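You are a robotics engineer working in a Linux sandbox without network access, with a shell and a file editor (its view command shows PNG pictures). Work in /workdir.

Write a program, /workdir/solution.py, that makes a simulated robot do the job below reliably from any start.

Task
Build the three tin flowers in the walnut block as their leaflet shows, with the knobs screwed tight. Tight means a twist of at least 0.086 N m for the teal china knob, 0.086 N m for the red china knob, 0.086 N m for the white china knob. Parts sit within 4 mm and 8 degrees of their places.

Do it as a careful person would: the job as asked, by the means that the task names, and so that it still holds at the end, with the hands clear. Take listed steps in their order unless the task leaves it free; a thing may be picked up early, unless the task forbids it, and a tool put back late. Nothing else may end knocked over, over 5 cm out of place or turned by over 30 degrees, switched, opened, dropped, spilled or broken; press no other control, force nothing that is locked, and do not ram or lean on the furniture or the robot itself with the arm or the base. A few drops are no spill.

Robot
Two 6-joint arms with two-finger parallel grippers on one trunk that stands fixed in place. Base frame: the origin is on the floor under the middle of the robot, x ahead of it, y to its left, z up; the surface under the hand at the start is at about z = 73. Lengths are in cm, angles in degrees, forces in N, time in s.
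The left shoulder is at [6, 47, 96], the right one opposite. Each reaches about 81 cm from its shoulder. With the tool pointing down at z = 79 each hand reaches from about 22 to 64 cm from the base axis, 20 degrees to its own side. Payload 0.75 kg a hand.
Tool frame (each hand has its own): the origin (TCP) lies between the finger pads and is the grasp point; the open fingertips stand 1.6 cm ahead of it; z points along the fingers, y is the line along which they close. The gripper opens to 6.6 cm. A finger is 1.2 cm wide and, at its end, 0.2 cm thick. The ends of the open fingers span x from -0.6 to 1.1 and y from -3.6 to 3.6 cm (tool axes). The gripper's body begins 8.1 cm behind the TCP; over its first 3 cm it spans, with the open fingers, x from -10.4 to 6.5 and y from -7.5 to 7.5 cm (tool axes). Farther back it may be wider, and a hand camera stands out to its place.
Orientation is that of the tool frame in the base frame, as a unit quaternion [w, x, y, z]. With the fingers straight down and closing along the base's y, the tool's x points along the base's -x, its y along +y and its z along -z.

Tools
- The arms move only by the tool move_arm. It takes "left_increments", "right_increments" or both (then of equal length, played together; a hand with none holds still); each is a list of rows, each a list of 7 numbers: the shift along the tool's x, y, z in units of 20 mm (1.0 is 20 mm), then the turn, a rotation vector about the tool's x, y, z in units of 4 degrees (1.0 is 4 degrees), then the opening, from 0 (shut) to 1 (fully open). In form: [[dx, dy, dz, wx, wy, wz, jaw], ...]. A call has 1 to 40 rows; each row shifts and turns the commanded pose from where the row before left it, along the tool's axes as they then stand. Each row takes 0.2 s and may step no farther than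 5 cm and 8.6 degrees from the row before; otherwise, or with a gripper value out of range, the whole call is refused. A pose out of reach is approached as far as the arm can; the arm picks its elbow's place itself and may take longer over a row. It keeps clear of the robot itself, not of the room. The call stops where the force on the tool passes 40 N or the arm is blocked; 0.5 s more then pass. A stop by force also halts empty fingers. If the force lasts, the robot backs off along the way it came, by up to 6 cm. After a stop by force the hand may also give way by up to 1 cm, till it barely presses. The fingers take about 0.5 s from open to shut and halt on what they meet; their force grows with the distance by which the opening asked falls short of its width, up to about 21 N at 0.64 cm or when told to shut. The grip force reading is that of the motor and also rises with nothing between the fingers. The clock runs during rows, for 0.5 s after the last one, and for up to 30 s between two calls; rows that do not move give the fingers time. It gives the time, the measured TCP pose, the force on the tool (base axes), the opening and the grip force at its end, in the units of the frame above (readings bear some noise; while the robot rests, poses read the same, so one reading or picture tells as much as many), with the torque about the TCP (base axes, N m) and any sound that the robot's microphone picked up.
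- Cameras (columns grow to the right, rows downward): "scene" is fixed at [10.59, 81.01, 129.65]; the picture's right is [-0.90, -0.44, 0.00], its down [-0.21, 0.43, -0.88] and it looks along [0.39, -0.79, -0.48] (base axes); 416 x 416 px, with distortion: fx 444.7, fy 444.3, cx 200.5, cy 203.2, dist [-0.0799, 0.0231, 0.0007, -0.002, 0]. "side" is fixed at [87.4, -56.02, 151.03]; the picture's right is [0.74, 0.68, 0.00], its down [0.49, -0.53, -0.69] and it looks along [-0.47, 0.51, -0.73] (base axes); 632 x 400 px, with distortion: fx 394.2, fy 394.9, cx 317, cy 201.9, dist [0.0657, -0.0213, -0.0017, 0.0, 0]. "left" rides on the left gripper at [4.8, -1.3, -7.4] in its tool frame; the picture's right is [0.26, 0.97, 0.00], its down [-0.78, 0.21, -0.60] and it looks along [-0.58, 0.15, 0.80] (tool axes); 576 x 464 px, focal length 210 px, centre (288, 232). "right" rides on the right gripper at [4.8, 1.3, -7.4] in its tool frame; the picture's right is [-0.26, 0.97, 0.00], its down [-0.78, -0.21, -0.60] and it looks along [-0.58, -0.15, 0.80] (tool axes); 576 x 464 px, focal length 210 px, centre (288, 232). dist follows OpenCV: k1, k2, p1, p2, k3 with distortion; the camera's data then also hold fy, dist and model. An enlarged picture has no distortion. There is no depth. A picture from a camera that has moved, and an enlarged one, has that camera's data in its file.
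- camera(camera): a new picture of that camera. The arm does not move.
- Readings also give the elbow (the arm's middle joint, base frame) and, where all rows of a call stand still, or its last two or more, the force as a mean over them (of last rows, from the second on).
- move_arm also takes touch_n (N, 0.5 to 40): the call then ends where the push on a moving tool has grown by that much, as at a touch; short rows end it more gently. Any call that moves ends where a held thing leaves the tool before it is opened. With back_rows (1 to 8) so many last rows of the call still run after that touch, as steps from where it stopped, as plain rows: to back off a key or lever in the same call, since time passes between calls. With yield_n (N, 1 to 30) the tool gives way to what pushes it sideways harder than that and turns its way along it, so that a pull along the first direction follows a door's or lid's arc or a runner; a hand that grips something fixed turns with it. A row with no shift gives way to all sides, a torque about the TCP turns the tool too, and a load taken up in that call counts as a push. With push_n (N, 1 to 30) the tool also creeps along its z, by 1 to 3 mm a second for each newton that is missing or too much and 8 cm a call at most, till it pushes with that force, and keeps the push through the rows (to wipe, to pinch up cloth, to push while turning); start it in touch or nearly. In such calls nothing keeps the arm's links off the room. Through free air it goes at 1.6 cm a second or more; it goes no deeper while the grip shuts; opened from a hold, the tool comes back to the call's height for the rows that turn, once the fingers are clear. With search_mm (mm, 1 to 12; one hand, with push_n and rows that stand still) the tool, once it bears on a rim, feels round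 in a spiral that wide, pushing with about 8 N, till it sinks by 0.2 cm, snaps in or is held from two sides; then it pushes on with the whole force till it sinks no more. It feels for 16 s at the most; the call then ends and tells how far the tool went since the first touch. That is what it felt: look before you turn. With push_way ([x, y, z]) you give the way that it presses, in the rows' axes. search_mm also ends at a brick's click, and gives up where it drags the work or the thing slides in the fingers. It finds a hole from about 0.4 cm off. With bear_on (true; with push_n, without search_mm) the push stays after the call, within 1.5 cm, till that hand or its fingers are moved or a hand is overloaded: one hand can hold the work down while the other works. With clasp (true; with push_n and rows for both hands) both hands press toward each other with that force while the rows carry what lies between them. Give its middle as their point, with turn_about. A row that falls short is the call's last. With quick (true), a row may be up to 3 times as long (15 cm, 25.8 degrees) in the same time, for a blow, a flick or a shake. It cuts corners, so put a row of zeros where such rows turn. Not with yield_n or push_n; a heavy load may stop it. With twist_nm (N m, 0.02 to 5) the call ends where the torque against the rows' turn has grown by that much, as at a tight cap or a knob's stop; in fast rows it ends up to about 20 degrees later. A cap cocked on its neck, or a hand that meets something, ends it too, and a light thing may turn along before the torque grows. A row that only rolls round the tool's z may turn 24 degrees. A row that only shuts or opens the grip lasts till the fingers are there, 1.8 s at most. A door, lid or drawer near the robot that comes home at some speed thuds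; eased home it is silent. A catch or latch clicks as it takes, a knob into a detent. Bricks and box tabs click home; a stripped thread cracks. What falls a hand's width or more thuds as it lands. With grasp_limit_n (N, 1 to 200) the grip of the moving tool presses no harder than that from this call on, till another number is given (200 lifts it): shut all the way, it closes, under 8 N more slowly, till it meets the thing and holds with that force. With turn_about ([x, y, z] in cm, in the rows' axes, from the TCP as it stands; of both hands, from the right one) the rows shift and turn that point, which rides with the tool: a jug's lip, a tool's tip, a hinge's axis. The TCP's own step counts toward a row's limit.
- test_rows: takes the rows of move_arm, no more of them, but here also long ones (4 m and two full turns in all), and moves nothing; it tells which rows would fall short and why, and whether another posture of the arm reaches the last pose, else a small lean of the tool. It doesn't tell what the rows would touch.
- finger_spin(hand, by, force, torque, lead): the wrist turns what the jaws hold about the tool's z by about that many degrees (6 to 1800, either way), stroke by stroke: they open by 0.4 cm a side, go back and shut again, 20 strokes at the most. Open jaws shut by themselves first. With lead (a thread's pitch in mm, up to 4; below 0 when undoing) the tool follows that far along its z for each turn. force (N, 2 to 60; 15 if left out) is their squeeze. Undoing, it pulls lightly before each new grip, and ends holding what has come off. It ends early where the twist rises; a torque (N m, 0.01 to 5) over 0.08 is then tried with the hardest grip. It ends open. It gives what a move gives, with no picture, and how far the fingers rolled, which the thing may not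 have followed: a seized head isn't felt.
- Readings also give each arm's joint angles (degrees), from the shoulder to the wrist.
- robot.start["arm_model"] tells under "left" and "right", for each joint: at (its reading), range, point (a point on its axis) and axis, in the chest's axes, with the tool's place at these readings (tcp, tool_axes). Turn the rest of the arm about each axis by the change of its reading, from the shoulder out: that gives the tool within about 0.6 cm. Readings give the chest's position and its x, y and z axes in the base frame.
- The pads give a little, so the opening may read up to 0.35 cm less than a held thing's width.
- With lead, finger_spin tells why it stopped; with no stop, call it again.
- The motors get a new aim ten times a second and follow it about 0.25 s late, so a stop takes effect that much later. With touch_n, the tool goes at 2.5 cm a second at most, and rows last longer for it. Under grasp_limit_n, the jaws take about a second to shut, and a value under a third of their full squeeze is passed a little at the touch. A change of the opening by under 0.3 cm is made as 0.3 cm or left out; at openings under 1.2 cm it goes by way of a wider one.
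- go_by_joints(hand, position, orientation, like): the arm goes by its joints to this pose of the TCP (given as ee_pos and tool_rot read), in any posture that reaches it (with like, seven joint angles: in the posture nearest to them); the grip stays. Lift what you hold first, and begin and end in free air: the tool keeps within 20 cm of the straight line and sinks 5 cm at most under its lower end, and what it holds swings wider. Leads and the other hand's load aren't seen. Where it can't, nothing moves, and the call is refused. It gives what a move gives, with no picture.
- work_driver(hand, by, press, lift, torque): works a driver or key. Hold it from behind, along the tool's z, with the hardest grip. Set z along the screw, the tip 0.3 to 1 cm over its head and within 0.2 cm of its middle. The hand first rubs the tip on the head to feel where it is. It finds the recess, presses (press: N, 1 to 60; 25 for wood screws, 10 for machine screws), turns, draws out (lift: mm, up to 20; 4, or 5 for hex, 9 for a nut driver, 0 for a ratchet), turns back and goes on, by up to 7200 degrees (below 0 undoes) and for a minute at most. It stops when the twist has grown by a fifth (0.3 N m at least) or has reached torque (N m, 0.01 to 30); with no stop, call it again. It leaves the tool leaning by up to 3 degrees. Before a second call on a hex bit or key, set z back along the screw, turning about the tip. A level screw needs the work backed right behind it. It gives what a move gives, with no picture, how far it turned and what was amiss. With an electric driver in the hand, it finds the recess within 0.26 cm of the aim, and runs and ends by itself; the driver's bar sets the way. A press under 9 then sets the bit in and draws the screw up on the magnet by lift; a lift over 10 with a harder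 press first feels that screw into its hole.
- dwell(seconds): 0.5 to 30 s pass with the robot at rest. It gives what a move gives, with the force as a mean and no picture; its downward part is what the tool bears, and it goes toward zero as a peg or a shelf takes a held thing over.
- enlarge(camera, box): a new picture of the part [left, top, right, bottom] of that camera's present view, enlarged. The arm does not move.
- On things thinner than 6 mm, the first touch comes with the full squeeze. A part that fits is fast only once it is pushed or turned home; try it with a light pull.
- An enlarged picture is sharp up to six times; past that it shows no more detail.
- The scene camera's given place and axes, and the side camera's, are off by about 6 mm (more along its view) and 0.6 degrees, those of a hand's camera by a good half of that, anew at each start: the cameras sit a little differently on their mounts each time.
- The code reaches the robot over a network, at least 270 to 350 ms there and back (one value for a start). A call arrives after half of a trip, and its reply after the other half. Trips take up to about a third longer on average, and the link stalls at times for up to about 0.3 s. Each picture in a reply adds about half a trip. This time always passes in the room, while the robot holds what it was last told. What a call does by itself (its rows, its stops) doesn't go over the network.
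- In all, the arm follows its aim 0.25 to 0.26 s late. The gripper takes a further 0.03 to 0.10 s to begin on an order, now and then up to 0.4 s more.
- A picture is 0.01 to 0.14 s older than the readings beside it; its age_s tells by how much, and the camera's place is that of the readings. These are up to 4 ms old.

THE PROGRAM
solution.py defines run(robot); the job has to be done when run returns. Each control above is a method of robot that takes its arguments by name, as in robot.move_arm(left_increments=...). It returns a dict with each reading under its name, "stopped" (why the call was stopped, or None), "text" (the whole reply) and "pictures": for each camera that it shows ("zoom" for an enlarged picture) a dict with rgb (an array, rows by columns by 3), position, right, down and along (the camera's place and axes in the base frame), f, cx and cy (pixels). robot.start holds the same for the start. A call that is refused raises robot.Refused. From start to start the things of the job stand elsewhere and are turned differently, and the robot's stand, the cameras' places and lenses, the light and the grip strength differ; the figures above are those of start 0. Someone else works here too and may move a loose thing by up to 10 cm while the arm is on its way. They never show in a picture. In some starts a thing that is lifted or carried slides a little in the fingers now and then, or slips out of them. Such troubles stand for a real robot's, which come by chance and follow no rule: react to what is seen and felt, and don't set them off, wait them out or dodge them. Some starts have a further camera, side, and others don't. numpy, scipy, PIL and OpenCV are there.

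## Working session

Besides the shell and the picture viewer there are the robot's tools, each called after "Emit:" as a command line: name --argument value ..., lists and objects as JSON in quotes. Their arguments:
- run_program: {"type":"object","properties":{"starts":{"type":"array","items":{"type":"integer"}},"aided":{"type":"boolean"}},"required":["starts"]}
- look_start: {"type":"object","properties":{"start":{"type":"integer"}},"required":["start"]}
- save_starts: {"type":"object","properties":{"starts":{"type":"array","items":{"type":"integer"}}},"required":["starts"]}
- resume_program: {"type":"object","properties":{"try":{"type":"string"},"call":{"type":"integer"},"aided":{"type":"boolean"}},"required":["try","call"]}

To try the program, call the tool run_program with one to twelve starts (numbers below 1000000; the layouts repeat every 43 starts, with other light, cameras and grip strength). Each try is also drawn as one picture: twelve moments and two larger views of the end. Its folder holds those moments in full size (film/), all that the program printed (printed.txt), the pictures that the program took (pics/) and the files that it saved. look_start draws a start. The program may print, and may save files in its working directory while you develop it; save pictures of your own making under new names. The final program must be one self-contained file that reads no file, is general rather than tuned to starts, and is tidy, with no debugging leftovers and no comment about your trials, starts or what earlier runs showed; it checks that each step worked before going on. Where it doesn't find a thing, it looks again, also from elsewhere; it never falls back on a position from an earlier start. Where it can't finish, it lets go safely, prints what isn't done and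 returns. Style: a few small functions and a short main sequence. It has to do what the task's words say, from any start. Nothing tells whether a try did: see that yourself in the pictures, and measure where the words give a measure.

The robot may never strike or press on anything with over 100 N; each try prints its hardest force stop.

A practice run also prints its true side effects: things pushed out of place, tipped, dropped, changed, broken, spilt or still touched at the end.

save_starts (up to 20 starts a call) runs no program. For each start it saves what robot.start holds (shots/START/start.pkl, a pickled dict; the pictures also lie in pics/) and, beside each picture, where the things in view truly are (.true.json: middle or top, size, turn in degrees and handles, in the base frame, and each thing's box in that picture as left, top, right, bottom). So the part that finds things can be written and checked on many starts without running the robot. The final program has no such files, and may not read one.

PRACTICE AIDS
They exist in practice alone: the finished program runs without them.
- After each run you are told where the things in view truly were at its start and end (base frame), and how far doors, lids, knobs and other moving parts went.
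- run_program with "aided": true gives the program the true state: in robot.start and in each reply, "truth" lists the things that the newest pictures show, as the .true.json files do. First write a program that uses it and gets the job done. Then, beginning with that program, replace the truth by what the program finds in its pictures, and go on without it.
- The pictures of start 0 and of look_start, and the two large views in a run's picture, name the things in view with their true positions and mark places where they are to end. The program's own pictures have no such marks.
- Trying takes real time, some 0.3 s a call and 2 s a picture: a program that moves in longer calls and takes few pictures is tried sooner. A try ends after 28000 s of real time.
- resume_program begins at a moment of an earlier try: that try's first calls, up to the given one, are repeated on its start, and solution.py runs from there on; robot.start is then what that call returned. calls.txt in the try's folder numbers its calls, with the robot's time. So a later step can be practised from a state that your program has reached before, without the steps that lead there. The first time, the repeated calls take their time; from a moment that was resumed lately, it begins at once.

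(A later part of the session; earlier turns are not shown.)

```bash
cd /workdir; cat src/h_plan.py src/i_survey.py
```

```text
# ---------------------------------------------------------------- keeping clear of things

def hand_points():
    """Points over the hand, denser toward the tips; the way that each goes as the jaws open, and its safety margin."""
    counts = 170, 170, 280
    points = np.concatenate([spread_out(shape.skin, count, 4.7 - shape.skin[:, 2])
                             for shape, count in zip((*FINGERS, GRIPPER), counts)])
    opens = np.repeat([[0, 0.5, 0], [0, -0.5, 0], [0, 0, 0]], counts, 0)
    return points, opens, np.repeat([0.16, 0.16, 0.45], counts) - 0.07 * points[:, 2]


HAND, OPENS, MARGINS = hand_points()
DECK_EDGE = 18.5, 84  # x and z, in the robot's frame, of the top front edge of what the arms stand on


def hand_at(tools, opening):
    return apply(tools, HAND + np.multiply.outer(opening, OPENS))


def gaps(points, tree, most):
    """How far these points are from the obstacles and from the ground, which may be brushed."""
    return np.minimum(tree.query(points, distance_upper_bound=most)[0], points[..., 2] - floor(points) + 0.45)


def clearance(arm, joints, opening, tree, most=3):
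    """The least gap that hand and forearm leave to the obstacles and to the robot's deck, at each of these joint readings."""
    tools, elbows = arm.tool(joints), apply(arm.base, arm.elbow(joints + arm.offsets))
    forearm = np.linspace(apply(tools, [0, 0, -arm.hand]), elbows, 9)[1:6]
    deck = length((hand_at(arm.forward(joints), opening)[..., ::2] - DECK_EDGE).clip(0)).min(-1) - 0.5
    return np.min([(gaps(hand_at(tools, opening), tree, most) - MARGINS).min(-1), gaps(forearm, tree, 8).min(0) - 4.5, deck], 0)


def squeeze(gap, ample):
    """A cost that grows from 0 to 1 as a gap shrinks from ample to nothing, and is infinite beyond that."""
    return np.where(gap > 0, (1 - np.minimum(gap / ample, 1)) ** 2, np.inf)


def effort(arm, way, opening, tree):
    """How awkward it is to take the tool up to each pose of a way, for many ways at once; infinite where it can't."""
    lean = 180 - tilt_of(way[0])
    worst, costs = np.where(lean < 55, 0.0, np.inf), []
    for tools in way:
        left = np.isfinite(worst)
        joints, openings = arm.solve(tools[left]), np.broadcast_to(opening, left.shape)[left]
        cost = 1.5 * squeeze(arm.slack(joints), 12)
        for mishap in arm.mishaps:
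            cost += 3 * (length(apply(tools[left], np.eye(3) * 6) - apply(mishap, np.eye(3) * 6)).max(-1) < 4)
        able = np.isfinite(cost)
        cost[able] += 4 * squeeze(clearance(arm, joints[able], openings[able], tree), 0.9)
        worst[left] = np.maximum(worst[left], cost)
        costs.append(worst + (lean / 35) ** 2)
    return np.array(costs)


def cheapest(options):
    """From pairs of a choice and an array of costs: the choice and the index of the least cost."""
    choice, costs = min(options, key=lambda option: option[1].min())
    if np.isinf(costs.min()):
        raise Trouble("no arm gets there without touching something")
    return choice, np.unravel_index(costs.argmin(), costs.shape)


def within_reach(arm, pose):
    """This pose, drawn toward the shoulder as far as it takes to reach it."""
    inward = unit((apply(arm.base, arm.shoulder) - pose[:3, 3]) * [1, 1, 0])
    poses = shifted(pose, np.arange(0, 20, 0.25)[:, None] * inward)
    return poses[np.argmax(arm.solve(poses)[:, 2] > arm.LIMITS[0, 2] - 4)]


def route(arm, goal, opening, tree):
    """Joint readings that lead up, across and down to a goal, as low as the obstacles allow."""
    def gap(path):
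        least = clearance(arm, path, opening, tree, 4)
        if arm.part:
            least = np.minimum(least, gaps(apply(arm.tool(path) @ arm.load, arm.part.shape.corners), tree, 4).min(-1))
        return least

    def stairs(pose, rise):
        path = arm.solve(np.r_[[pose], between(pose, within_reach(arm, shifted(pose, UP * rise)), 1.5)])
        spare = gap(path)
        return path, spare.min() - min(spare[0], 1) + 0.4

    rises, trials = (0, 3, 6, 10, 15, 21), []
    ups, downs = ({rise: stairs(pose, rise) for rise in rises} for pose in (arm.pose, goal))
    for first, last in sorted(((first, last) for first in rises for last in rises), key=sum):
        (up, spare_up), (down, spare_down) = ups[first], downs[last]
        across = arm.sweep(up[-1], down[-1])
        spare = min(spare_up, spare_down, gap(np.linspace(up[-1], down[-1], 3 * len(across))).min() - 1.5)
        legs = [up[1::2], [up[-1]] * 2] * bool(first) + [across] + [[down[-1]] * 2, down[::2][::-1]] * bool(last)
        trials.append((spare, np.concatenate(legs)))
        if spare > 0:
            break
    return max(trials, key=lambda trial: trial[0])[1]


# ---------------------------------------------------------------- choosing a grasp

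PAD = np.array([0.27, 0, 1.2])  # the point between the pads that is brought to a part's axis
LEANS, HEADINGS = np.arange(-180, 180, 7.5), np.arange(0, 360, 15)
SPINS = frame(rotation=yawed(HEADINGS))
# Where each part may be gripped: the height on its axis, its thickness there, and how unwillingly.
HOLDS = {SLEEVE: [(1.75, 1.6, 0)], TIN: [(1.0, 5.7, 0)], PINION: [(1.05, 1.6, 0), (0.3, 2.75, 8)], KNOB: [(1.35, 2.6, 0)],
         SHORT_SPINDLE: [(2.4, 1.85, 0)], LONG_SPINDLE: [(5.6, 1.85, 0), (4.0, 1.85, 0.3)],
         **{stem: [(stem.height - 2.5, 0.6, 0)] for stem in (SHORT_STEM, MIDDLE_STEM, TALL_STEM)}}
ROUND = KNOB, SHORT_SPINDLE, LONG_SPINDLE  # these sit right at any turn


def symmetry(shape):
    """From how many of the headings a part is gripped alike."""
    return 12 if shape in ROUND else shape.fold


@lru_cache(None)
def grasps_of(shape):
    """Tool poses in a part's frame by hold, lean and heading; the openings for them, and how unwillingly each is used."""
    height, thickness, cost = np.array(HOLDS[shape]).T[..., None, None]
    grasps = frame(height[..., None] * UP, pointing(HEADINGS, LEANS[:, None])) @ frame(-PAD)
    sector = grasps[:, :, :len(HEADINGS) // symmetry(shape)]
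    hands = np.concatenate([hand_at(backed(sector, back), thickness + 1) for back in range(4)], -2)
    wings = np.r_[shape.skin[length(shape.skin[:, :2]) > max(thickness.max() / 2 + 0.2, 1.2)], [UP * 99]]
    body, wings = (cKDTree(skin).query(hands, distance_upper_bound=1.2)[0].min(-1) for skin in (shape.skin, wings))
    cost = cost + 4 * squeeze(body - 0.2, 0.28) + 3 * squeeze(wings, 1.1)
    return grasps, np.minimum(thickness + 1.2, 6.6), np.tile(cost, symmetry(shape))


def off_ground(tools, opening):
    """These tool poses, raised a little where the fingertips would touch the ground."""
    hand = hand_at(tools, opening)
    return shifted(tools, UP * np.clip(0.15 - (hand[..., 2] - floor(hand)).min(-1, keepdims=True), 0, 0.35))


def backed(tools, distance):
    return tools @ frame(-UP * distance)


def handling(arm, tools, opening, tree):
    """The effort of taking a part up, or of setting it down, with the tool at these poses."""
    clear = off_ground(tools, opening)
    way = [clear, backed(clear, 1.5), backed(clear, 4), shifted(clear, UP * 3)]
    return effort(arm, way, opening, tree)[-1] + 12 * tools[..., 2, 1] ** 2 + 4 * (clear - tools)[..., 2, 3]


def stand_off(tools):
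    """A pose over these from which the camera sees both the part in the hand and the place under it."""
    ahead = -unit(tools[..., :3, 0] * [1, 1, 0]) * (3.2 + 8 * tools[..., 2:3, 0])
    return shifted(tools, UP * 3.5 + ahead)


def release_heights(part):
    """Heights over its seat at which a part may be let go."""
    return np.linspace(max(part.entry - 1.2, 0), 0, int(part.entry / 1.5) + 1)


def mounting(arm, part, tools, opening, tree):
    """The effort of leading a part to its seat, where the tool has these poses, for each height of letting go."""
    heights = release_heights(part)
    way = [shifted(tools, UP * part.entry), stand_off(shifted(tools, UP * part.entry))]
    costs = effort(arm, way + [shifted(tools, UP * height) for height in heights], opening, tree)[2:]
    return (costs.T + heights * (0.6 if part.shape in ROUND else 1.5 if part.shape is SLEEVE else 2.5)).T


def untidiness(shape, tilts):
    """How unwillingly a part is set down at these tilts."""
    falls = (LYING in shape.rests) & (np.abs(tilts) != 90)
    return np.where(tilts == 0, 0, 6 + np.abs(tilts) / 15 + 6 * falls)


def resting(shape, load, spot):
    """Poses of a held part on the ground at a spot, by its tilt between the pads (LEANS) and its turn (HEADINGS)."""
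    axis = unit(load[1, :3] * [1, 1, 0])
    poses = SPINS @ frame(rotation=np.array([[turn(axis * tilt)] for tilt in LEANS])) @ frame(-shape.middle)
    return shifted(poses, spot + UP * (0.05 - apply(poses, shape.corners)[..., 2].min(-1, keepdims=True)))


# ---------------------------------------------------------------- the job

# From the leaflet: the hole along the block, the stem, the leaves' turn, the spindle, and the tin's and knob's paints.
FLOWERS = {"short": (7.2, SHORT_STEM, 30, None, "brass", "white"),
           "middle": (-7.2, MIDDLE_STEM, 25, SHORT_SPINDLE, "copper", "teal"),
           "tall": (0, TALL_STEM, -20, LONG_SPINDLE, "silver", "red")}
RACK_SLOTS = [frame([12, y, 0], yawed(-90)) for y in (18, 24.5, 31)]
THREAD = 0.6  # how far a knob goes down from where its thread catches
DRAG = 5  # how far tightening a knob turns the parts under it; they are set that much ahead


class Part:
    """A thing of the job: where it is, and its seat in the frame of its base, the block or a stem."""

    def __init__(self, name, shape, paint, base=None, place=(0, 0, 0), yaw=0):
        self.name, self.shape, self.paint, self.base, self.seat = name, shape, paint, base, frame(place, yawed(yaw))
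        self.pose, self.mounted = None, False

    @property
    def goal(self):
        return self.base.pose @ self.seat

    @property
    def entry(self):
        """How high over its seat it first meets its base."""
        return self.base.shape.height - self.seat[2, 3]

    @property
    def solid(self):
        return self.shape, self.pose


def list_parts(block):
    """The parts in the leaflet's order: stems, sleeves, spindles, tins, pinions, knobs."""
    flowers = []
    for name, (hole, stem_shape, leaves, spindle, tin, knob) in FLOWERS.items():
        stem, bloom = Part(f"{name} stem", stem_shape, "brass", block, (hole, 0, 1.6)), 5.4 + (spindle.height if spindle else 0)
        flowers.append([stem, Part(f"{name} flower's leaf sleeve", SLEEVE, "green", stem, UP * 3.2, leaves + DRAG),
                        spindle and Part(f"{name} flower's spindle", spindle, "green", stem, UP * 5.4),
                        Part(f"{tin} tin", TIN, tin, stem, UP * bloom, DRAG),
                        Part(f"{name} flower's pinion", PINION, "dark", stem, UP * (bloom + 0.2), 10 + DRAG),
                        Part(f"{knob} knob", KNOB, knob, stem, UP * (bloom + 1.4 + THREAD))])
    return [part for step in zip(*flowers) for part in step if part]


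class Job:
    """The arms, and what is known of the things on the table."""

    def __init__(self, robot):
        self.arms = [Arm(robot, "left"), Arm(robot, "right")]
        self.block = Part("block", BLOCK, "walnut")
        self.parts, self.fixtures, self.reserved, self.surveys = list_parts(self.block), [], [], 0

    def solids(self, *but):
        """All things whose place is known, but for these and for what the hands hold."""
        left_out = [*but, *(arm.part for arm in self.arms)]
        return [part.solid for part in (self.block, *self.parts) if part.pose is not None and part not in left_out]

    def obstacles(self, *but):
        return cKDTree(skin_of(self.solids(*but) + self.fixtures + [(MAT_RIM, frame())]))

    def near(self, point, *but):
        """The things that may hide something at this point."""
        return [solid for solid in self.solids(*but) if room(point, [solid]) < 8]

    def update(self, base, pose):
        """Take note of a new pose of the block or a stem, and of all that is mounted on it."""
        for part in self.parts:
            if part.base is base and part.mounted:
                self.update(part, pose @ inverse(base.pose) @ part.pose)
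        base.pose = pose


# ---------------------------------------------------------------- moving about

# For the left arm, in the robot's frame: x, y, z, heading and lean.
LOOKOUTS = [(30, 15, 104, 0, 0), (44, 8, 98, -10, 20), (34, 16, 98, -50, -15), (42, 14, 101, -45, 8),
            (38, 26, 98, -90, 12), (40, 32, 103, -150, -5), (55, 39, 99, -126, 23), (57, 45, 103, -110, -2),
            (36, 46, 99, -56, 23), (30, 36, 98, -20, -5), (46, 24, 99, 10, 12), (55, 27, 99, 67, 3),
            (44, 36, 103, 60, -5)]
PARKED = 26, 42, 104, 0, 0


def joints_at(arm, x, y, z, heading, lean):
    return arm.backward(frame([x, arm.sign * y, z], pointing(arm.sign * heading, lean)))


def visit(arm, joints):
    """Go straight by the joints, high over everything."""
    arm.follow(arm.sweep(arm.joints, joints))


def park(job, arms):
    for arm in arms:
        if not arm.parked:
            arm.follow(route(arm, arm.tool(joints_at(arm, *PARKED)), arm.width, job.obstacles()))
            arm.parked = True


def travel(job, arm, goal, opening=None):
    """Take a hand over everything to a pose, with the other arm out of the way."""
    park(job, [other for other in job.arms if other is not arm])
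    arm.parked = False
    if opening:
        arm.jaw = min(opening / 6.6, 1)
    arm.follow(route(arm, goal, max(arm.width, arm.jaw * 6.6), job.obstacles()))


# ---------------------------------------------------------------- looking over the table

def look_around(job):
    """Pictures from all lookouts, which lie a little differently each time."""
    views, shift = [], np.array([-1.5, 2, 0, 9, 0]) * (0, 1, -0.6)[job.surveys % 3]
    job.surveys += 1
    for arm in job.arms:
        for lookout in LOOKOUTS:
            visit(arm, joints_at(arm, *(lookout + shift)))
            views.append(snap(arm))
        visit(arm, joints_at(arm, *PARKED))
        arm.parked = True
    return views


def look_closer(job, views, spots):
    """Enlarged pictures of these spots, each from the lookouts that showed it best."""
    choices, closer = [best_views(views, spot + AROUND) for spot in spots], []
    for arm in job.arms:
        for view in views:
            mine = [spot for spot, chosen in zip(spots, choices) if view in chosen and view.arm is arm]
            if mine:
                visit(arm, view.joints)
                closer += [zoom(arm, spot + AROUND, 1.5) for spot in mine]
        visit(arm, joints_at(arm, *PARKED))
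    return closer


def look_at(job, shape, pose, count):
    """Enlarged pictures of where a solid should be, from so many different sides."""
    aimed = frame(apply(pose, shape.middle), pointing(HEADINGS, np.array([[-10], [5], [20]])))
    tools, tree, views = aimed @ frame([[[[5.6, 0, -7]]], [[[8, 0, -10.5]]]]), job.obstacles(), []
    costs = {arm: effort(arm, [tools], 6.6, tree)[0] + np.reshape([0, 0.5], (2, 1, 1)) for arm in job.arms}
    for _ in range(count):
        arm, index = cheapest((arm, cost + arm.parked) for arm, cost in costs.items())
        travel(job, arm, tools[index], 6.6)
        views.append(zoom(arm, apply(pose, shape.corners), 2.5))
        for cost in costs.values():
            cost += 5 * np.clip(1 - np.abs(wrap(HEADINGS - HEADINGS[index[2]])) / 100, 0, 1)
    return views


def free_ground(job):
    """Mask of the ground that nothing known stands on."""
    return (room(GROUND, job.fixtures + job.solids()) > 0.7) & (GROUND[..., 0] < 30)


def find_block(job, views):
    found = locate(views, "walnut", [BLOCK], room(GROUND, job.fixtures) > 0.7, [])
    if not found:
        raise Trouble("the block is not in sight")
    job.update(job.block, plate_in_front(views, found[0][1]))


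def find_racked(job, views, stems):
    """Give each of these stems the pose in the rack, if any, at which the views show it."""
    heights = np.arange(3.5, 17, 0.25)
    for slot in RACK_SLOTS:
        rod = evidence(views, "brass", apply(slot, np.outer(heights, UP))) > 0
        for stem in stems:
            if np.mean(rod == (heights < stem.shape.height)) > 0.87:
                seen_in = best_views(views, apply(slot, stem.shape.corners))
                pose, share = fit(stem.shape, slot, seen_in, [0.1, 0.1, 0.02, 0.5, 0.5, 2], others=job.fixtures[:1])
                stem.pose = pose if share > 0.3 else stem.pose


def find_loose(job, views, parts):
    """Give each of these parts the pose, if any, at which the views show it lying about."""
    for paint in ("green", "copper", "brass", "silver", "red", "teal", "white", "dark"):
        wanted = [part for part in parts if part.paint == paint and part.pose is None]
        if wanted:
            for shape, pose in locate(views, paint, [part.shape for part in wanted], free_ground(job), job.solids()):
                next(part for part in wanted if part.shape is shape and part.pose is None).pose = pose


def examine(job, part):
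    """Look at a part that does not stand upright from all round, to tell just how it lies; False if it is not there."""
    views, supposed = look_at(job, *part.solid, 3), part.pose
    region = length((GROUND - apply(supposed, part.shape.middle))[..., :2]) < part.shape.radius + 3
    found = locate(views, part.paint, [part.shape], region, job.solids(part))
    if found:
        part.pose = found[0][1]
        if part.shape in (SHORT_SPINDLE, LONG_SPINDLE) and tilt_of(part.pose) > 45:
            part.pose = countersink_down(views, *part.solid)
    note("examine", part.name, bool(found), tilt_of(part.pose), off(supposed, part.pose), views=views, fits=[part.solid])
    return bool(found)


def survey(job):
    """Look over the whole table, and find the block and all that is not mounted yet."""
    if job.fixtures:
        park(job, job.arms)
    views, loose = look_around(job), [part for part in job.parts if not part.mounted]
    if not job.fixtures:
        for arm in job.arms:
            arm.cast = mat_colour([view.rgb for view in views if view.arm is arm])
        calibrate(job.arms, views)
        job.fixtures = [(FIXTURES, frame()), (LEAFLET, find_leaflet(views))]
    for part in loose:
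        part.pose = None
    find_block(job, views)
    find_racked(job, views, [part for part in loose if part.base is job.block])
    views += look_closer(job, views, peaks(painted(views, "any", GROUND).clip(0) * free_ground(job)))
    find_loose(job, views, loose)
    note("surveyed", survey_views=views, job=job)
    for part in loose:
        if part.pose is not None and tilt_of(part.pose) > 5:
            examine(job, part)
```

```bash
cd /workdir; cat src/k_skills.py
```

```text
# ---------------------------------------------------------------- measuring at close range

def refit(part, pose, views, spread, axes=None, others=(), least=0.4):
    """Fit a part near where it should be, and with more slack if it does not show well there."""
    best = fit(part.shape, pose, views, spread, axes, others)
    if best[1] < 0.65:
        wider = fit(part.shape, pose, views, np.multiply(spread, 3), axes, others)[0]
        best = max(best, fit(part.shape, wider, views, spread, axes, others), key=lambda result: result[1])
    note("   refit", part.name, best[1], off(pose, best[0]), views=views, fits=[(part.shape, best[0])])
    if best[1] < least:
        raise Trouble(f"the {part.name} is not where it should be")
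    return best[0]


def measure_load(arm, view, spread, others=()):
    """Correct the pose of the held part in the hand."""
    held = refit(arm.part, arm.pose @ arm.load, [view], spread, arm.pose @ frame(PAD), others)
    arm.load = inverse(arm.pose) @ held


def measure_block(job, view, slack, others=()):
    spread = [slack, slack, 0.01, 0.01, 0.01, 5 * slack]
    others = [*job.solids(job.block), *others]
    job.update(job.block, refit(job.block, job.block.pose, [view], spread, others=others, least=0.3))


def inspect(job, part, views):
    """Measure how a part sits on its base; it counts as mounted only if the views show it there."""
    others = job.near(part.goal[:3, 3], part)
    if part.base is job.block:
        axes, spread, starts = shifted(part.goal, UP), [0.05, 0.05, 0.2, 1, 1, 0.01], [part.goal]
    else:
        axes, spread, starts = None, [0.07, 0.07, 0.15, 1, 1, 7], part.goal @ SPINS[:len(SPINS) // symmetry(part.shape)]
    if part.shape is KNOB:
        starts = np.r_[starts, shifted(starts, -UP * THREAD)]
    fits = [fit(part.shape, start, views, spread, axes, others) for start in starts]
    fits.append(fit(part.shape, max(fits, key=lambda result: result[1])[0], views, spread, axes, others))
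    pose, share = max(fits, key=lambda result: result[1])
    part.mounted = share > 0.55
    if part.mounted:
        job.update(part, pose)
    note("   sits", part.name, share, part.mounted and misfit(part), views=views, fits=[(part.shape, pose)])
    return part.mounted


def misfit(part):
    """How high a mounted part is over its seat, and by what angle it is turned from it."""
    error = inverse(part.goal) @ part.pose
    return error[2, 3], 0 if part.shape in ROUND else wrap(heading_of(error[:3, 0]), 360 / part.shape.fold)


def check_seat(job, arm, part):
    """Inspect a part from where the hand is, and from elsewhere if it does not show."""
    if not inspect(job, part, [zoom(arm, apply(part.goal, part.shape.corners), 1.5)]):
        if not inspect(job, part, look_at(job, part.shape, part.goal, 2)):
            raise Trouble(f"the {part.name} is not on its seat")


# ---------------------------------------------------------------- taking up and setting down

def close_on(arm, tool, thickness):
    """From a little way back, bring the open fingers to a pose and shut them on something this thick."""
    arm.line(backed(tool, 1.5))
    arm.line(tool, 1)
    arm.settle(tool, PAD)
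    note("   at", apply(arm.pose, PAD) - apply(tool, PAD))
    arm.grip(0)
    arm.grip(0)
    note("   width", arm.width)
    if not -0.6 < arm.width - thickness < 0.3:
        raise Trouble("the fingers did not close on the part as they should")


def let_go(arm, opening):
    """Open the fingers and draw them back."""
    arm.part = None
    arm.grip(opening)
    arm.line(within_reach(arm, backed(arm.pose, 4)))


def pick(job, arm, part, index):
    """Take a loose part up with one of its grasps."""
    grasps, openings, _ = grasps_of(part.shape)
    opening, tool = openings[index[0], 0, 0], part.pose @ grasps[index]
    note("pick", part.name, arm.side, part.pose[:3, 3], "tilt", tilt_of(part.pose), "lean", LEANS[index[1]], "az", HEADINGS[index[2]])
    travel(job, arm, backed(off_ground(tool, opening), 4), opening)
    views, others = [zoom(arm, apply(part.pose, part.shape.corners), 1.2)], job.near(part.pose[:3, 3], part) + job.fixtures[:1]
    pose, share = fit_lying(part.shape, part.pose, views, others, 0.25)
    note("   seen", share, off(part.pose, pose), views=views, fits=[(part.shape, pose)])
    if share < 0.45:
        raise Trouble(f"the {part.name} is not where it was")
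    part.pose = pose
    tools = pose @ SPINS @ grasps[index]
    tool = off_ground(max(tools, key=lambda other: np.sum(other[:3, :3] * tool[:3, :3])), opening)
    close_on(arm, tool, HOLDS[part.shape][index[0]][1])
    arm.part, arm.load, arm.opening = part, inverse(arm.pose) @ pose, opening
    arm.line(shifted(arm.pose, UP * 3), 1)
    measure_load(arm, zoom(arm, apply(arm.pose @ arm.load, part.shape.corners), 0.8), [0.15, 0.1, 0.1, 1.5, 2, 5])


def free_spot(job, part, arms):
    """A spot with room around it, handy for these arms."""
    spots = GROUND[::3, ::3].reshape(-1, 3)
    spots = spots[(room(spots, [(MAT_RIM, frame())]) > 4) & (np.abs(spots[:, 0]) < 14) & (np.abs(spots[:, 1]) < 46)]
    space = room(spots, job.solids(part) + job.fixtures + job.reserved)
    costs = (7.5 - space).clip(0) ** 2 / 3 + 0.03 * length(spots - part.pose[:3, 3])
    for arm in arms:
        costs += (np.abs(length((spots - apply(arm.base, arm.shoulder))[:, :2]) - 43) - 7).clip(0) ** 2 / 60
    return spots[costs.argmin()] + UP * floor(spots[costs.argmin()])


def set_down(job, arm, spot):
    """Put the held part down at a spot: upright if the arm can, else so that it will be easier to take up."""
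    part, poses = arm.part, resting(arm.part.shape, arm.load, spot)
    tools = poses @ inverse(arm.load)
    outward = poses[..., :3, 2] @ unit((spot - apply(arm.base, arm.shoulder)) * [1, 1, 0])
    costs = handling(arm, tools, arm.opening, job.obstacles()) + untidiness(part.shape, LEANS[:, None]) + 2 * outward
    turning = np.abs(arm.solve(tools)[..., 5] - arm.joints[5]) / 400
    index = cheapest([(arm, costs + turning)])[1]
    note("set down", part.name, spot, LEANS[index[0]], costs[index])
    tool = off_ground(tools[index], arm.opening)
    travel(job, arm, shifted(tool, UP * 2))
    arm.line(shifted(tool, UP * -0.1), 0.5, free=False)
    part.pose = arm.pose @ arm.load
    part.pose = frame([*part.pose[:2, 3], poses[index][2, 3] - 0.05], poses[index][:3, :3])
    let_go(arm, arm.opening)
    return LEANS[index[0]] == 0


def picking(job, part):
    """For each arm, the cost of taking a part up with each of its grasps."""
    grasps, openings, costs = grasps_of(part.shape)
    tree = job.obstacles(part)
    return {arm: handling(arm, part.pose @ grasps, openings, tree) + costs for arm in job.arms}


def staging(job, part, arm, spot):
    """For each grasp, the cost of setting a part down at a spot."""
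    grasps, openings, _ = grasps_of(part.shape)
    costs = handling(arm, frame(spot) @ grasps, openings, job.obstacles(part)).min(2, keepdims=True)
    return np.min([np.roll(costs, round(tilt / 7.5), 1) + untidiness(part.shape, tilt) for tilt in LEANS], 0)


def shift_part(job, part, options):
    """Move a part by the cheapest of these options: an arm and a spot, with the cost of each grasp."""
    (arm, spot), index = cheapest(options)
    pick(job, arm, part, index)
    if not set_down(job, arm, spot) and not examine(job, part):
        raise Trouble(f"the {part.name} is not where it was set down")


# ---------------------------------------------------------------- bringing the block within reach

FINGERTIP = np.array([0.27, 0, 1.67])
# Tool poses in the block's frame, with the fingertips at the mouths of two neighbouring holes.
PINCHES = frame(grid([-3.6, 3.6], [0], [3.8]), pointing(np.array([[-90], [90]]), np.array([0, 10, 20, 30]))) @ frame(-FINGERTIP)


def working_place(job):
    """A place for the block, across the near side of the mat, where each stem lies straight under one of the hands."""
    x, y, _ = np.mean([apply(arm.base, arm.shoulder) for arm in job.arms], 0)
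    yaw = 90 * np.sign(job.block.pose[1, 0] + 1e-9)
    return frame([max(x + 26, 5.7 - MAT_SIDES[0]), y - 3, 0], yawed(yaw))


def in_the_way(job, place):
    """A part that lies where the block is to pass or to stand; None if there is none."""
    for part in job.parts:
        if part.pose is not None and not part.mounted:
            corners = apply(part.pose, part.shape.corners)
            if room(corners, job.reserved).min() < 1.5 or room(corners, [(BLOCK, place)]).min() < 3:
                return part


def drag_block(job, place):
    """Pinch the block by two of its holes, and slide it as far toward a place as one arm can."""
    path, tree = between(job.block.pose, place, 2, 6), job.obstacles(job.block)
    way = [backed(job.block.pose @ PINCHES, 4), job.block.pose @ PINCHES] + [pose @ PINCHES for pose in path]
    short = np.linspace(20, 0, len(path)).reshape(-1, 1, 1, 1) + np.array([1, 0.3, 0, 0])
    arm, (last, *index) = cheapest((arm, effort(arm, way, 6.6, tree)[2:] + short) for arm in job.arms)
    pinch = PINCHES[tuple(index)]
    note("drag", arm.side, last, len(path), index)
    travel(job, arm, shifted(job.block.pose @ pinch, UP * 4), 6.6)
    measure_block(job, zoom(arm, [apply(job.block.pose @ pinch, FINGERTIP)], 7), 0.3)
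    tool = job.block.pose @ pinch
    arm.line(shifted(tool, UP * 0.8))
    arm.settle(shifted(tool, UP * 0.8), FINGERTIP)
    arm.line(shifted(tool, UP * -0.6), 0.3, free=False)
    arm.grip(0)
    note("   width", arm.width)
    if arm.width < 5:
        raise Trouble("the fingertips missed the block's holes")
    arm.follow(arm.solve(shifted(between(job.block.pose, path[last], 0.8, 2) @ pinch, UP * -0.5)), free=False)
    reached = arm.pose @ inverse(pinch)
    job.update(job.block, frame(reached[:3, 3] * [1, 1, 0], yawed(heading_of(reached[:3, 0]))))
    arm.grip(6.6)
    arm.line(within_reach(arm, shifted(arm.pose, UP * 7)))
    measure_block(job, snap(arm), 0.4)


def bring_block(job):
    place = working_place(job)
    for _ in range(20):
        if length(apply(job.block.pose, BLOCK.corners) - apply(place, BLOCK.corners)).max() < 2.2:
            job.reserved = []
            return
        job.reserved = [(BLOCK, pose) for pose in (job.block.pose, *between(job.block.pose, place, 3, 10))]
        part = in_the_way(job, place)
        if part is None:
            drag_block(job, place)
            continue
        spots = {arm: free_spot(job, part, [arm]) for arm in job.arms}
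        shift_part(job, part, [((arm, spots[arm]), costs + staging(job, part, arm, spots[arm]))
                               for arm, costs in picking(job, part).items()])
    raise Trouble("the block does not get to its place")


# ---------------------------------------------------------------- mounting a part

def by_symmetry(shape, costs):
    """The least of the costs of all grasps that hold a part alike."""
    return np.tile(costs.reshape(*costs.shape[:2], symmetry(shape), -1).min(2), symmetry(shape))


def ways_to_fetch(job, part, mounts):
    """Options for a loose part, with each grasp's cost: an arm, and a spot to set it down at first, or None."""
    grasps, openings, unwilling = grasps_of(part.shape)
    picks, tree = picking(job, part), job.obstacles(part)
    options = [((arm, None), picks[arm] + mounts[arm]) for arm in job.arms]
    if min(costs.min() for _, costs in options) > 3:
        for arm in job.arms:
            for taker in job.arms:
                if np.isfinite(picks[arm].min() + mounts[taker].min()):
                    spot = free_spot(job, part, [arm, taker])
                    onward = (handling(taker, frame(spot) @ grasps, openings, tree) + unwilling + mounts[taker]).min()
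                    options.append(((arm, spot), picks[arm] + staging(job, part, arm, spot) + onward + 2))
    note("fetch", part.name, [(arm.side, spot is None, costs.min()) for (arm, spot), costs in options], [m.min() for m in mounts.values()])
    return options


def fetch(job, part):
    """Get a part, or a like one, into a hand that can mount it, by way of a free spot if it must be gripped anew."""
    grasps, openings, _ = grasps_of(part.shape)
    tree = job.obstacles(part)
    mounts = {arm: by_symmetry(part.shape, mounting(arm, part, part.goal @ grasps, openings, tree).min(0)) for arm in job.arms}
    for _ in range(5):
        ways = {other: ways_to_fetch(job, other, mounts) for other in job.parts
                if (other.shape, other.paint) == (part.shape, part.paint) and other.pose is not None and not other.mounted}
        if not ways:
            raise Trouble(f"the {part.name} is not in sight")
        best = min(ways, key=lambda other: min(costs.min() for _, costs in ways[other]))
        part.pose, best.pose = best.pose, part.pose
        (arm, spot), index = cheapest(ways[best])
        if spot is None:
            pick(job, arm, part, index)
            return arm
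        shift_part(job, part, ways[best])
    raise Trouble(f"the {part.name} cannot be brought into a good grasp")


def choose_seat(job, arm):
    """Of the turns at which the held part sits right, the handiest: its seat so turned, and the height of letting go."""
    part = arm.part
    spins = SPINS if part.shape in ROUND else SPINS[::len(SPINS) // part.shape.fold]
    tools = part.goal @ spins @ inverse(arm.load)
    costs = mounting(arm, part, tools, arm.opening, job.obstacles())
    level, spin = cheapest([(arm, costs + np.abs(arm.solve(tools)[:, 5] - arm.joints[5]) / 600)])[1]
    note("   seat", costs[level, spin], "release", release_heights(part)[level], "heading", heading_of(-tools[spin, :3, 0]))
    return part.seat @ spins[spin], release_heights(part)[level]


def line_up(job, arm):
    """With the held part standing off its base, measure where both truly are."""
    part, held = arm.part, arm.pose @ arm.load
    view = zoom(arm, np.r_[apply(held, part.shape.corners), apply(part.goal, [[0, 0, 0], [0, 0, part.entry]])], 1.2)
    measure_load(arm, view, [0.1, 0.05, 0.05, 1, 1.5, 3])
    load = [(part.shape, arm.pose @ arm.load)]
    if part.base is job.block:
        measure_block(job, view, 0.15, load)
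    else:
        stem, others = part.base, job.solids(part.base) + load
        others = [solid for solid in others if room(stem.pose[:3, 3], [solid]) < 8]
        job.update(stem, refit(stem, stem.pose, [view], [0.05, 0.05, 0.01, 1, 1, 0.01], shifted(stem.pose, UP), others, 0.3))


def engage(job, arm, seat):
    """Bring the held part over its base and press it on lightly; True if it went on."""
    part, foot = arm.part, arm.load[:3, 3]
    tool = part.base.pose @ seat @ frame(UP * part.entry) @ inverse(arm.load)
    arm.line(shifted(tool, UP * 1.5))
    arm.line(shifted(tool, UP * 0.5))
    arm.settle(shifted(tool, UP * 0.5), foot)
    above = apply(arm.pose, foot) - apply(tool, foot)
    arm.line(shifted(tool, UP * -0.8), 0.3, free=False)
    sunk = (apply(tool, foot) - apply(arm.pose, foot))[2]
    note("   engage", above, apply(arm.pose, foot) - apply(tool, foot), arm.reply[arm.side + "_force"], arm.width)
    return sunk > min(0.45, part.entry * 0.55)


def press_home(job, arm, seat, height):
    """Lead the held part down to a height over its seat, let go, and check that it is there."""
    part = arm.part
    tool = part.base.pose @ seat @ frame(UP * (height - 0.1)) @ inverse(arm.load)
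    arm.line(tool, 0.6, free=False)
    note("   home", apply(arm.pose, arm.load[:3, 3]) - apply(tool, arm.load[:3, 3]), arm.reply[arm.side + "_force"], arm.width, arm.joints)
    part.pose, part.mounted = part.goal, True
    let_go(arm, arm.opening)
    check_seat(job, arm, part)


def mount(job, arm):
    """Lead the held part into its hole or over its stem."""
    part = arm.part
    seat, height = choose_seat(job, arm)
    for _ in range(4):
        travel(job, arm, stand_off(part.base.pose @ seat @ frame(UP * part.entry) @ inverse(arm.load)))
        line_up(job, arm)
        if engage(job, arm, seat):
            return press_home(job, arm, seat, height)
        arm.line(shifted(arm.pose, UP * 2))
    raise Trouble(f"the {part.name} does not go on")


def adjust(job, part):
    """Grip a mounted part again, if an arm can, to turn it right and press it home."""
    grasps, openings, unwilling = grasps_of(part.shape)
    tools, tree = part.pose @ grasps, job.obstacles(part)
    way = [tools, backed(tools, 1.5), backed(tools, 4)]
    options = [(arm, effort(arm, way, openings, tree)[-1] + unwilling) for arm in job.arms]
    note("adjust", part.name, [costs.min() for _, costs in options])
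    if min(costs.min() for _, costs in options) < 9:
        arm, index = cheapest(options)
        arm.opening = openings[index[0], 0, 0]
        travel(job, arm, backed(tools[index], 4), arm.opening)
        check_seat(job, arm, part)
        pose = max(part.pose @ SPINS, key=lambda spun: np.trace((spun @ grasps[index])[:3, :3].T @ tools[index][:3, :3]))
        close_on(arm, pose @ grasps[index], HOLDS[part.shape][index[0]][1])
        arm.part, arm.load = part, inverse(arm.pose) @ part.pose
        spin = heading_of((inverse(part.goal) @ part.pose)[:3, 0]) - misfit(part)[1]
        press_home(job, arm, part.seat @ frame(rotation=yawed(spin)), 0)


def add_part(job, part):
    if not part.mounted:
        mount(job, fetch(job, part))
    for _ in range(2):
        height, angle = misfit(part)
        if height > 0.25 or abs(angle) > 3:
            adjust(job, part)
```

```bash
cd /workdir; cat src/l_screw.py src/m_main.py exp/dbg.py exp/m1.py build.sh tmp/ih.py tmp/ed.py tmp/jl.py
```

```text
# ---------------------------------------------------------------- screwing a knob tight

KNOB_GRIP, KNOB_OPENING = 2.3, 3.4  # the TCP's height over a knob that has just caught its thread; the open jaws' width
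TWIST = 0.15  # N m beyond the wrist's own friction, well over the 0.086 that count as tight


def choose_stroke(job, knob):
    """The arm and the tool pose over a knob from which the wrist can roll far, and by what angle."""
    tools, rolls = frame(apply(knob.goal, UP * KNOB_GRIP), pointing(HEADINGS)), np.arange(0, 151, 7.5)[:, None]
    way, tree, options = [shifted(tools, UP * 4), *tools @ frame(rotation=yawed(rolls))], job.obstacles(knob), []
    for arm in job.arms:
        costs = effort(arm, way, KNOB_OPENING, tree)[1:] + 150 / (rolls + 1e-3)
        options.append((arm, np.where(arm.solve(tools)[:, 5] + rolls < arm.LIMITS[1, 5] - 5, costs, np.inf)))
    arm, (roll, heading) = cheapest(options)
    note("stroke", knob.name, arm.side, HEADINGS[heading], rolls[roll], [costs.min() for _, costs in options])
    return arm, tools[heading], rolls[roll, 0]


def screw(job, knob):
    """Turn a knob stroke by stroke, till two strokes running are stopped by its twist."""
    arm, tool, stroke = choose_stroke(job, knob)
    travel(job, arm, shifted(tool, UP * 4), KNOB_OPENING)
    check_seat(job, arm, knob)
    tool = shifted(tool, (knob.pose - knob.goal)[:3, 3] * [1, 1, 0])
    travel(job, arm, shifted(tool, UP * 4), KNOB_OPENING)
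    arm.line(shifted(tool, UP))
    arm.line(tool, 1)
    arm.settle(tool)
    start, stops = arm.aim.copy(), 0
    for _ in range(int(3000 / stroke)):
        arm.grip(KNOB_OPENING, start)
        arm.grip(0, start + np.eye(6)[5] * stroke, twist_nm=TWIST)
        stops = stops + 1 if arm.reply["stopped"] else 0
        note("   turn", _, stops, arm.joints[5] - start[5], arm.reply[arm.side + "_torque"][2], arm.width, arm.pose[:3, 3] - tool[:3, 3], [l for l in arm.reply["text"].split("\n") if "sound" in l.lower()])
        if stops == 2 or arm.width < 2:
            break
    let_go(arm, KNOB_OPENING)
    check_seat(job, arm, knob)
    if stops < 2 or misfit(knob)[0] > 0.3 - THREAD:
        raise Trouble(f"the {knob.name} is not screwed down")


# ---------------------------------------------------------------- main sequence

def build(job, part):
    add_part(job, part)
    if part.shape is KNOB:
        screw(job, part)


def recover(job):
    """Free the hands: set down what is still held, and see whether what slipped out fell onto its seat."""
    for arm in [arm for arm in job.arms if not arm.parked]:
        part = arm.part
        arm.mishaps.append(arm.pose)
        if part and arm.width > 0.2 and not part.mounted:
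            near_base = length((arm.pose @ arm.load - part.goal)[:2, 3]) < 1
            rise = (part.goal - arm.pose @ arm.load)[2, 3] + part.entry + 1.5 if near_base else 3
            arm.line(within_reach(arm, shifted(arm.pose, UP * max(rise, 1))), 1)
            set_down(job, arm, free_spot(job, part, [arm]))
        else:
            let_go(arm, min(arm.width + 1.2, 6.6))
            if part:
                inspect(job, part, look_at(job, part.shape, part.goal, 2))


def persist(job, step, *arguments):
    """Do a step; after any trouble free the hands, look over the table again and try once more."""
    for attempt in range(5):
        try:
            if attempt and job.fixtures:
                recover(job)
                survey(job)
            return step(job, *arguments)
        except Trouble as trouble:
            print("Trouble:", trouble)
            note("TROUBLE", trouble, [(arm.side, arm.joints, arm.width) for arm in job.arms if not arm.parked])
    raise Trouble("too many tries")

import pickle,time,os
np.set_printoptions(precision=2,suppress=True,linewidth=200,legacy='1.25')
DBG=dict(n=0,calls=0,job=None)
def off(a,b):
    D=inverse(a)@b;return f'd{b[:3,3]-a[:3,3]} r{turn_of(D[:3,:3]).round(1)}'
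def fmt(x):
    if isinstance(x,(float,np.floating)): return f'{x:.2f}'
    if isinstance(x,(list,tuple)): return '('+' '.join(map(fmt,x))+')'
    return str(x)
def note(*a,views=(),fits=(),survey_views=None,job=None):
    if survey_views:
        Pk(open(f"job{DBG['calls']:04d}.pkl",'wb')).dump(job);pickle.dump([dumpv(v) for v in survey_views],open(f"survey{DBG['calls']:04d}.pkl",'wb'))
        a+=('block',job.block.pose[:3,3],heading_of(job.block.pose[:3,0]),'missing',[p.name for p in job.parts if p.pose is None],'tilted',[(p.name,round(float(tilt_of(p.pose)))) for p in job.parts if p.pose is not None and tilt_of(p.pose)>5])
    tag=''
    for v in views:
        im=np.clip(v.rgb*1.15,0,255).astype('u1')
        for shape,pose in fits:
            for x,y in v.project(apply(pose,shape.edges(apply(inverse(pose),v.pose[:3,3]))[0])):
                if abs(x)+abs(y)<9999: cv2.circle(im,(int(x*16),int(y*16)),14,(255,0,255),-1,cv2.LINE_AA,4)
        DBG['n']+=1;tag+=f" #{DBG['n']}";cv2.putText(im,f"{DBG['n']} "+' '.join(map(fmt,a[:3])).strip()[:40],(5,20),0,.6,(255,255,0),2);cv2.imwrite(f"v{DBG['n']:03d}.jpg",im[...,::-1])
        pickle.dump(dict(v=dumpv(v),fits=[(NAMES[s],p) for s,p in fits],pose=v.pose,tool=v.tool),open(f"v{DBG['n']:03d}.pkl",'wb'))
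    print(f"[{DBG['calls']}]",*map(fmt,a),tag,file=open('log.txt','a'),flush=True)
NAMES={v:k for k,v in list(globals().items()) if isinstance(v,Shape)}
def dumpv(v): return dict({k:x for k,x in v.__dict__.items() if k in('joints','width','focal','centre','size','in_tool')},side=v.arm.side,png=cv2.imencode('.jpg',v.rgb,[1,97])[1])
class Budget(Exception): pass
class Counting:
    def __init__(s,r): s.r=r;s.start=r.start;s.Refused=r.Refused
    def __getattr__(s,n):
        def f(**k):
            DBG['calls']+=1
            if DBG['calls']>DBG.get('budget',1e9): raise Budget()
            r=getattr(s.r,n)(**k);DBG['t']=r.get('t',DBG.get('t'))
            if 'truth' in r and r.get('pictures'): pickle.dump((DBG['calls'],r['truth']),open('truth.pkl','ab'))
            return r
        return f
class Pk(pickle.Pickler):
    def persistent_id(s,o):
        if isinstance(o,Shape): return NAMES.get(o)
        if isinstance(o,Counting): return 'robot'
        if isinstance(o,type) and o.__name__ in('Job','Part','Arm','View'): return o.__name__
    def reducer_override(s,o):
        if isinstance(o,(Job,Part,Arm,View)):
            d={k:x for k,x in o.__dict__.items() if k not in('paints','reply')}
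            if isinstance(o,View): d={k:x for k,x in d.items() if k not in('rgb','fingers')}
            return object.__new__,(type(o),),d
        return NotImplemented
def checkpoint(job,tag=''):
    Pk(open(f"job{DBG['calls']:04d}.pkl",'wb')).dump(job);note('== checkpoint',tag,f"cpu {time.process_time():.0f} t {DBG.get('t')}")
def restore(robot,run,call):
    class U(pickle.Unpickler):
        def persistent_load(s,n): return robot if n=='robot' else globals()[n]
    job=U(open(f'/workdir/runs/{run}/job{call:04d}.pkl','rb')).load();DBG['calls']=call
    if robot:
        for a in job.arms: a.read(robot.start)
    for a in job.arms: a.__dict__.setdefault('mishaps',[])
    return job
def run(robot):
    job=Job(Counting(robot));DBG['budget']=1500
    try:
        persist(job,survey);checkpoint(job,'survey')
        persist(job,bring_block);checkpoint(job,'block')
        for part in job.parts:
            persist(job,build,part);checkpoint(job,part.name)
        print('all done')
    except Trouble as t: print('Not done',t)
    except Budget: print('out of budget');return
    park(job,job.arms);checkpoint(job,'end')
#!/bin/sh
# build.sh [extra...]  -> solution.py
cat src/[a-y]_*.py "$@" > solution.py
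from jl import *
import time
np.set_printoptions(precision=2,suppress=True,linewidth=220,floatmode='fixed',sign=' ')
def search(shape,held,view,spread):
    pads=view.tool@frame(PAD)
    def best(poses,spread): return max((fit(shape,pose,[view],spread,pads) for pose in poses),key=lambda r:r[1])
    pose,share=best([held],spread);print('  first',round(share,2))
    swings=pads@frame(rotation=euler('Y',np.arange(-60,61,10)))@inverse(pads)
    slides=frame(UP*np.arange(-3,1.1,.5)[:,None])
    for _ in range(2):
        if share<.68:
            pose=best([pose,*swings@held,*pose@slides[::1 if shape.height>3 else 99]],[.3,.1,.3,3,5,8])[0];pose,share=best([pose],spread);held=pose;print('  wide',round(share,2))
    return pose,share
ims=[]
for run,n in (('027_start0',54),('027_start0',56),('027_start6',14),('027_start6',15),('027_start6',95),('027_start6',96),('027_start6',98),('027_start6',100)):
    job=jobat(run,'survey');v,[(shape,pose)]=vload(job,run,n);t=time.time()
    p,s=search(shape,pose,v,[.15,.1,.1,1.5,2,5]);print(run,n,round(s,2),off(pose,p),'tilt',round(tilt_of(p)),round(time.time()-t,1))
    im=v.rgb[...,::-1].copy()
    for x,y in v.project(apply(p,shape.edges(apply(inverse(p),v.pose[:3,3]))[0])): cv2.circle(im,(int(x),int(y)),1,(255,0,255),-1)
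    ims.append(cv2.resize(im,None,fx=.55,fy=.55))
cv2.imwrite('m.png',np.vstack([np.hstack(ims[:4]),np.hstack(ims[4:8])]))
def sub(f,*pairs):
    f='/workdir/'+f;s=open(f).read()
    for a,b in zip(pairs[::2],pairs[1::2]):
        assert s.count(a)==1,(f,a,s.count(a))
        s=s.replace(a,b)
    open(f,'w').write(s)
def cut(f,a,b,new):
    f='/workdir/'+f;s=open(f).read();i=s.index(a);j=s.index(b,i+1) if b else len(s)
    open(f,'w').write(s[:i]+new+s[j:])
from dat import *
import off as _o
G=_o.__dict__
exec(open('/workdir/exp/dbg.py').read(),G);globals().update({k:v for k,v in G.items() if not k.startswith('__')})
np.set_printoptions(precision=1,suppress=True,linewidth=220,floatmode='fixed',sign=' ')
def cps(run): return {l.split('checkpoint ')[1].split(' cpu')[0]:int(l[1:l.index(']')]) for f in('printed.txt','log.txt') if os.path.exists(f'/workdir/runs/{run}/{f}') for l in open(f'/workdir/runs/{run}/{f}') if '== checkpoint' in l}
def jobat(run,name): return restore(None,run,cps(run)[name])
def vload(job,run,n):
    D=pickle.load(open(f'/workdir/runs/{run}/v{n:03d}.pkl','rb'));d=D['v'];v=View.__new__(View);v.__dict__.update(d);v.rgb=cv2.imdecode(d['png'],1);v.arm=job.arms[d['side']=='right'];v.place();return v,[(G[s],p) for s,p in D['fits']]
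```

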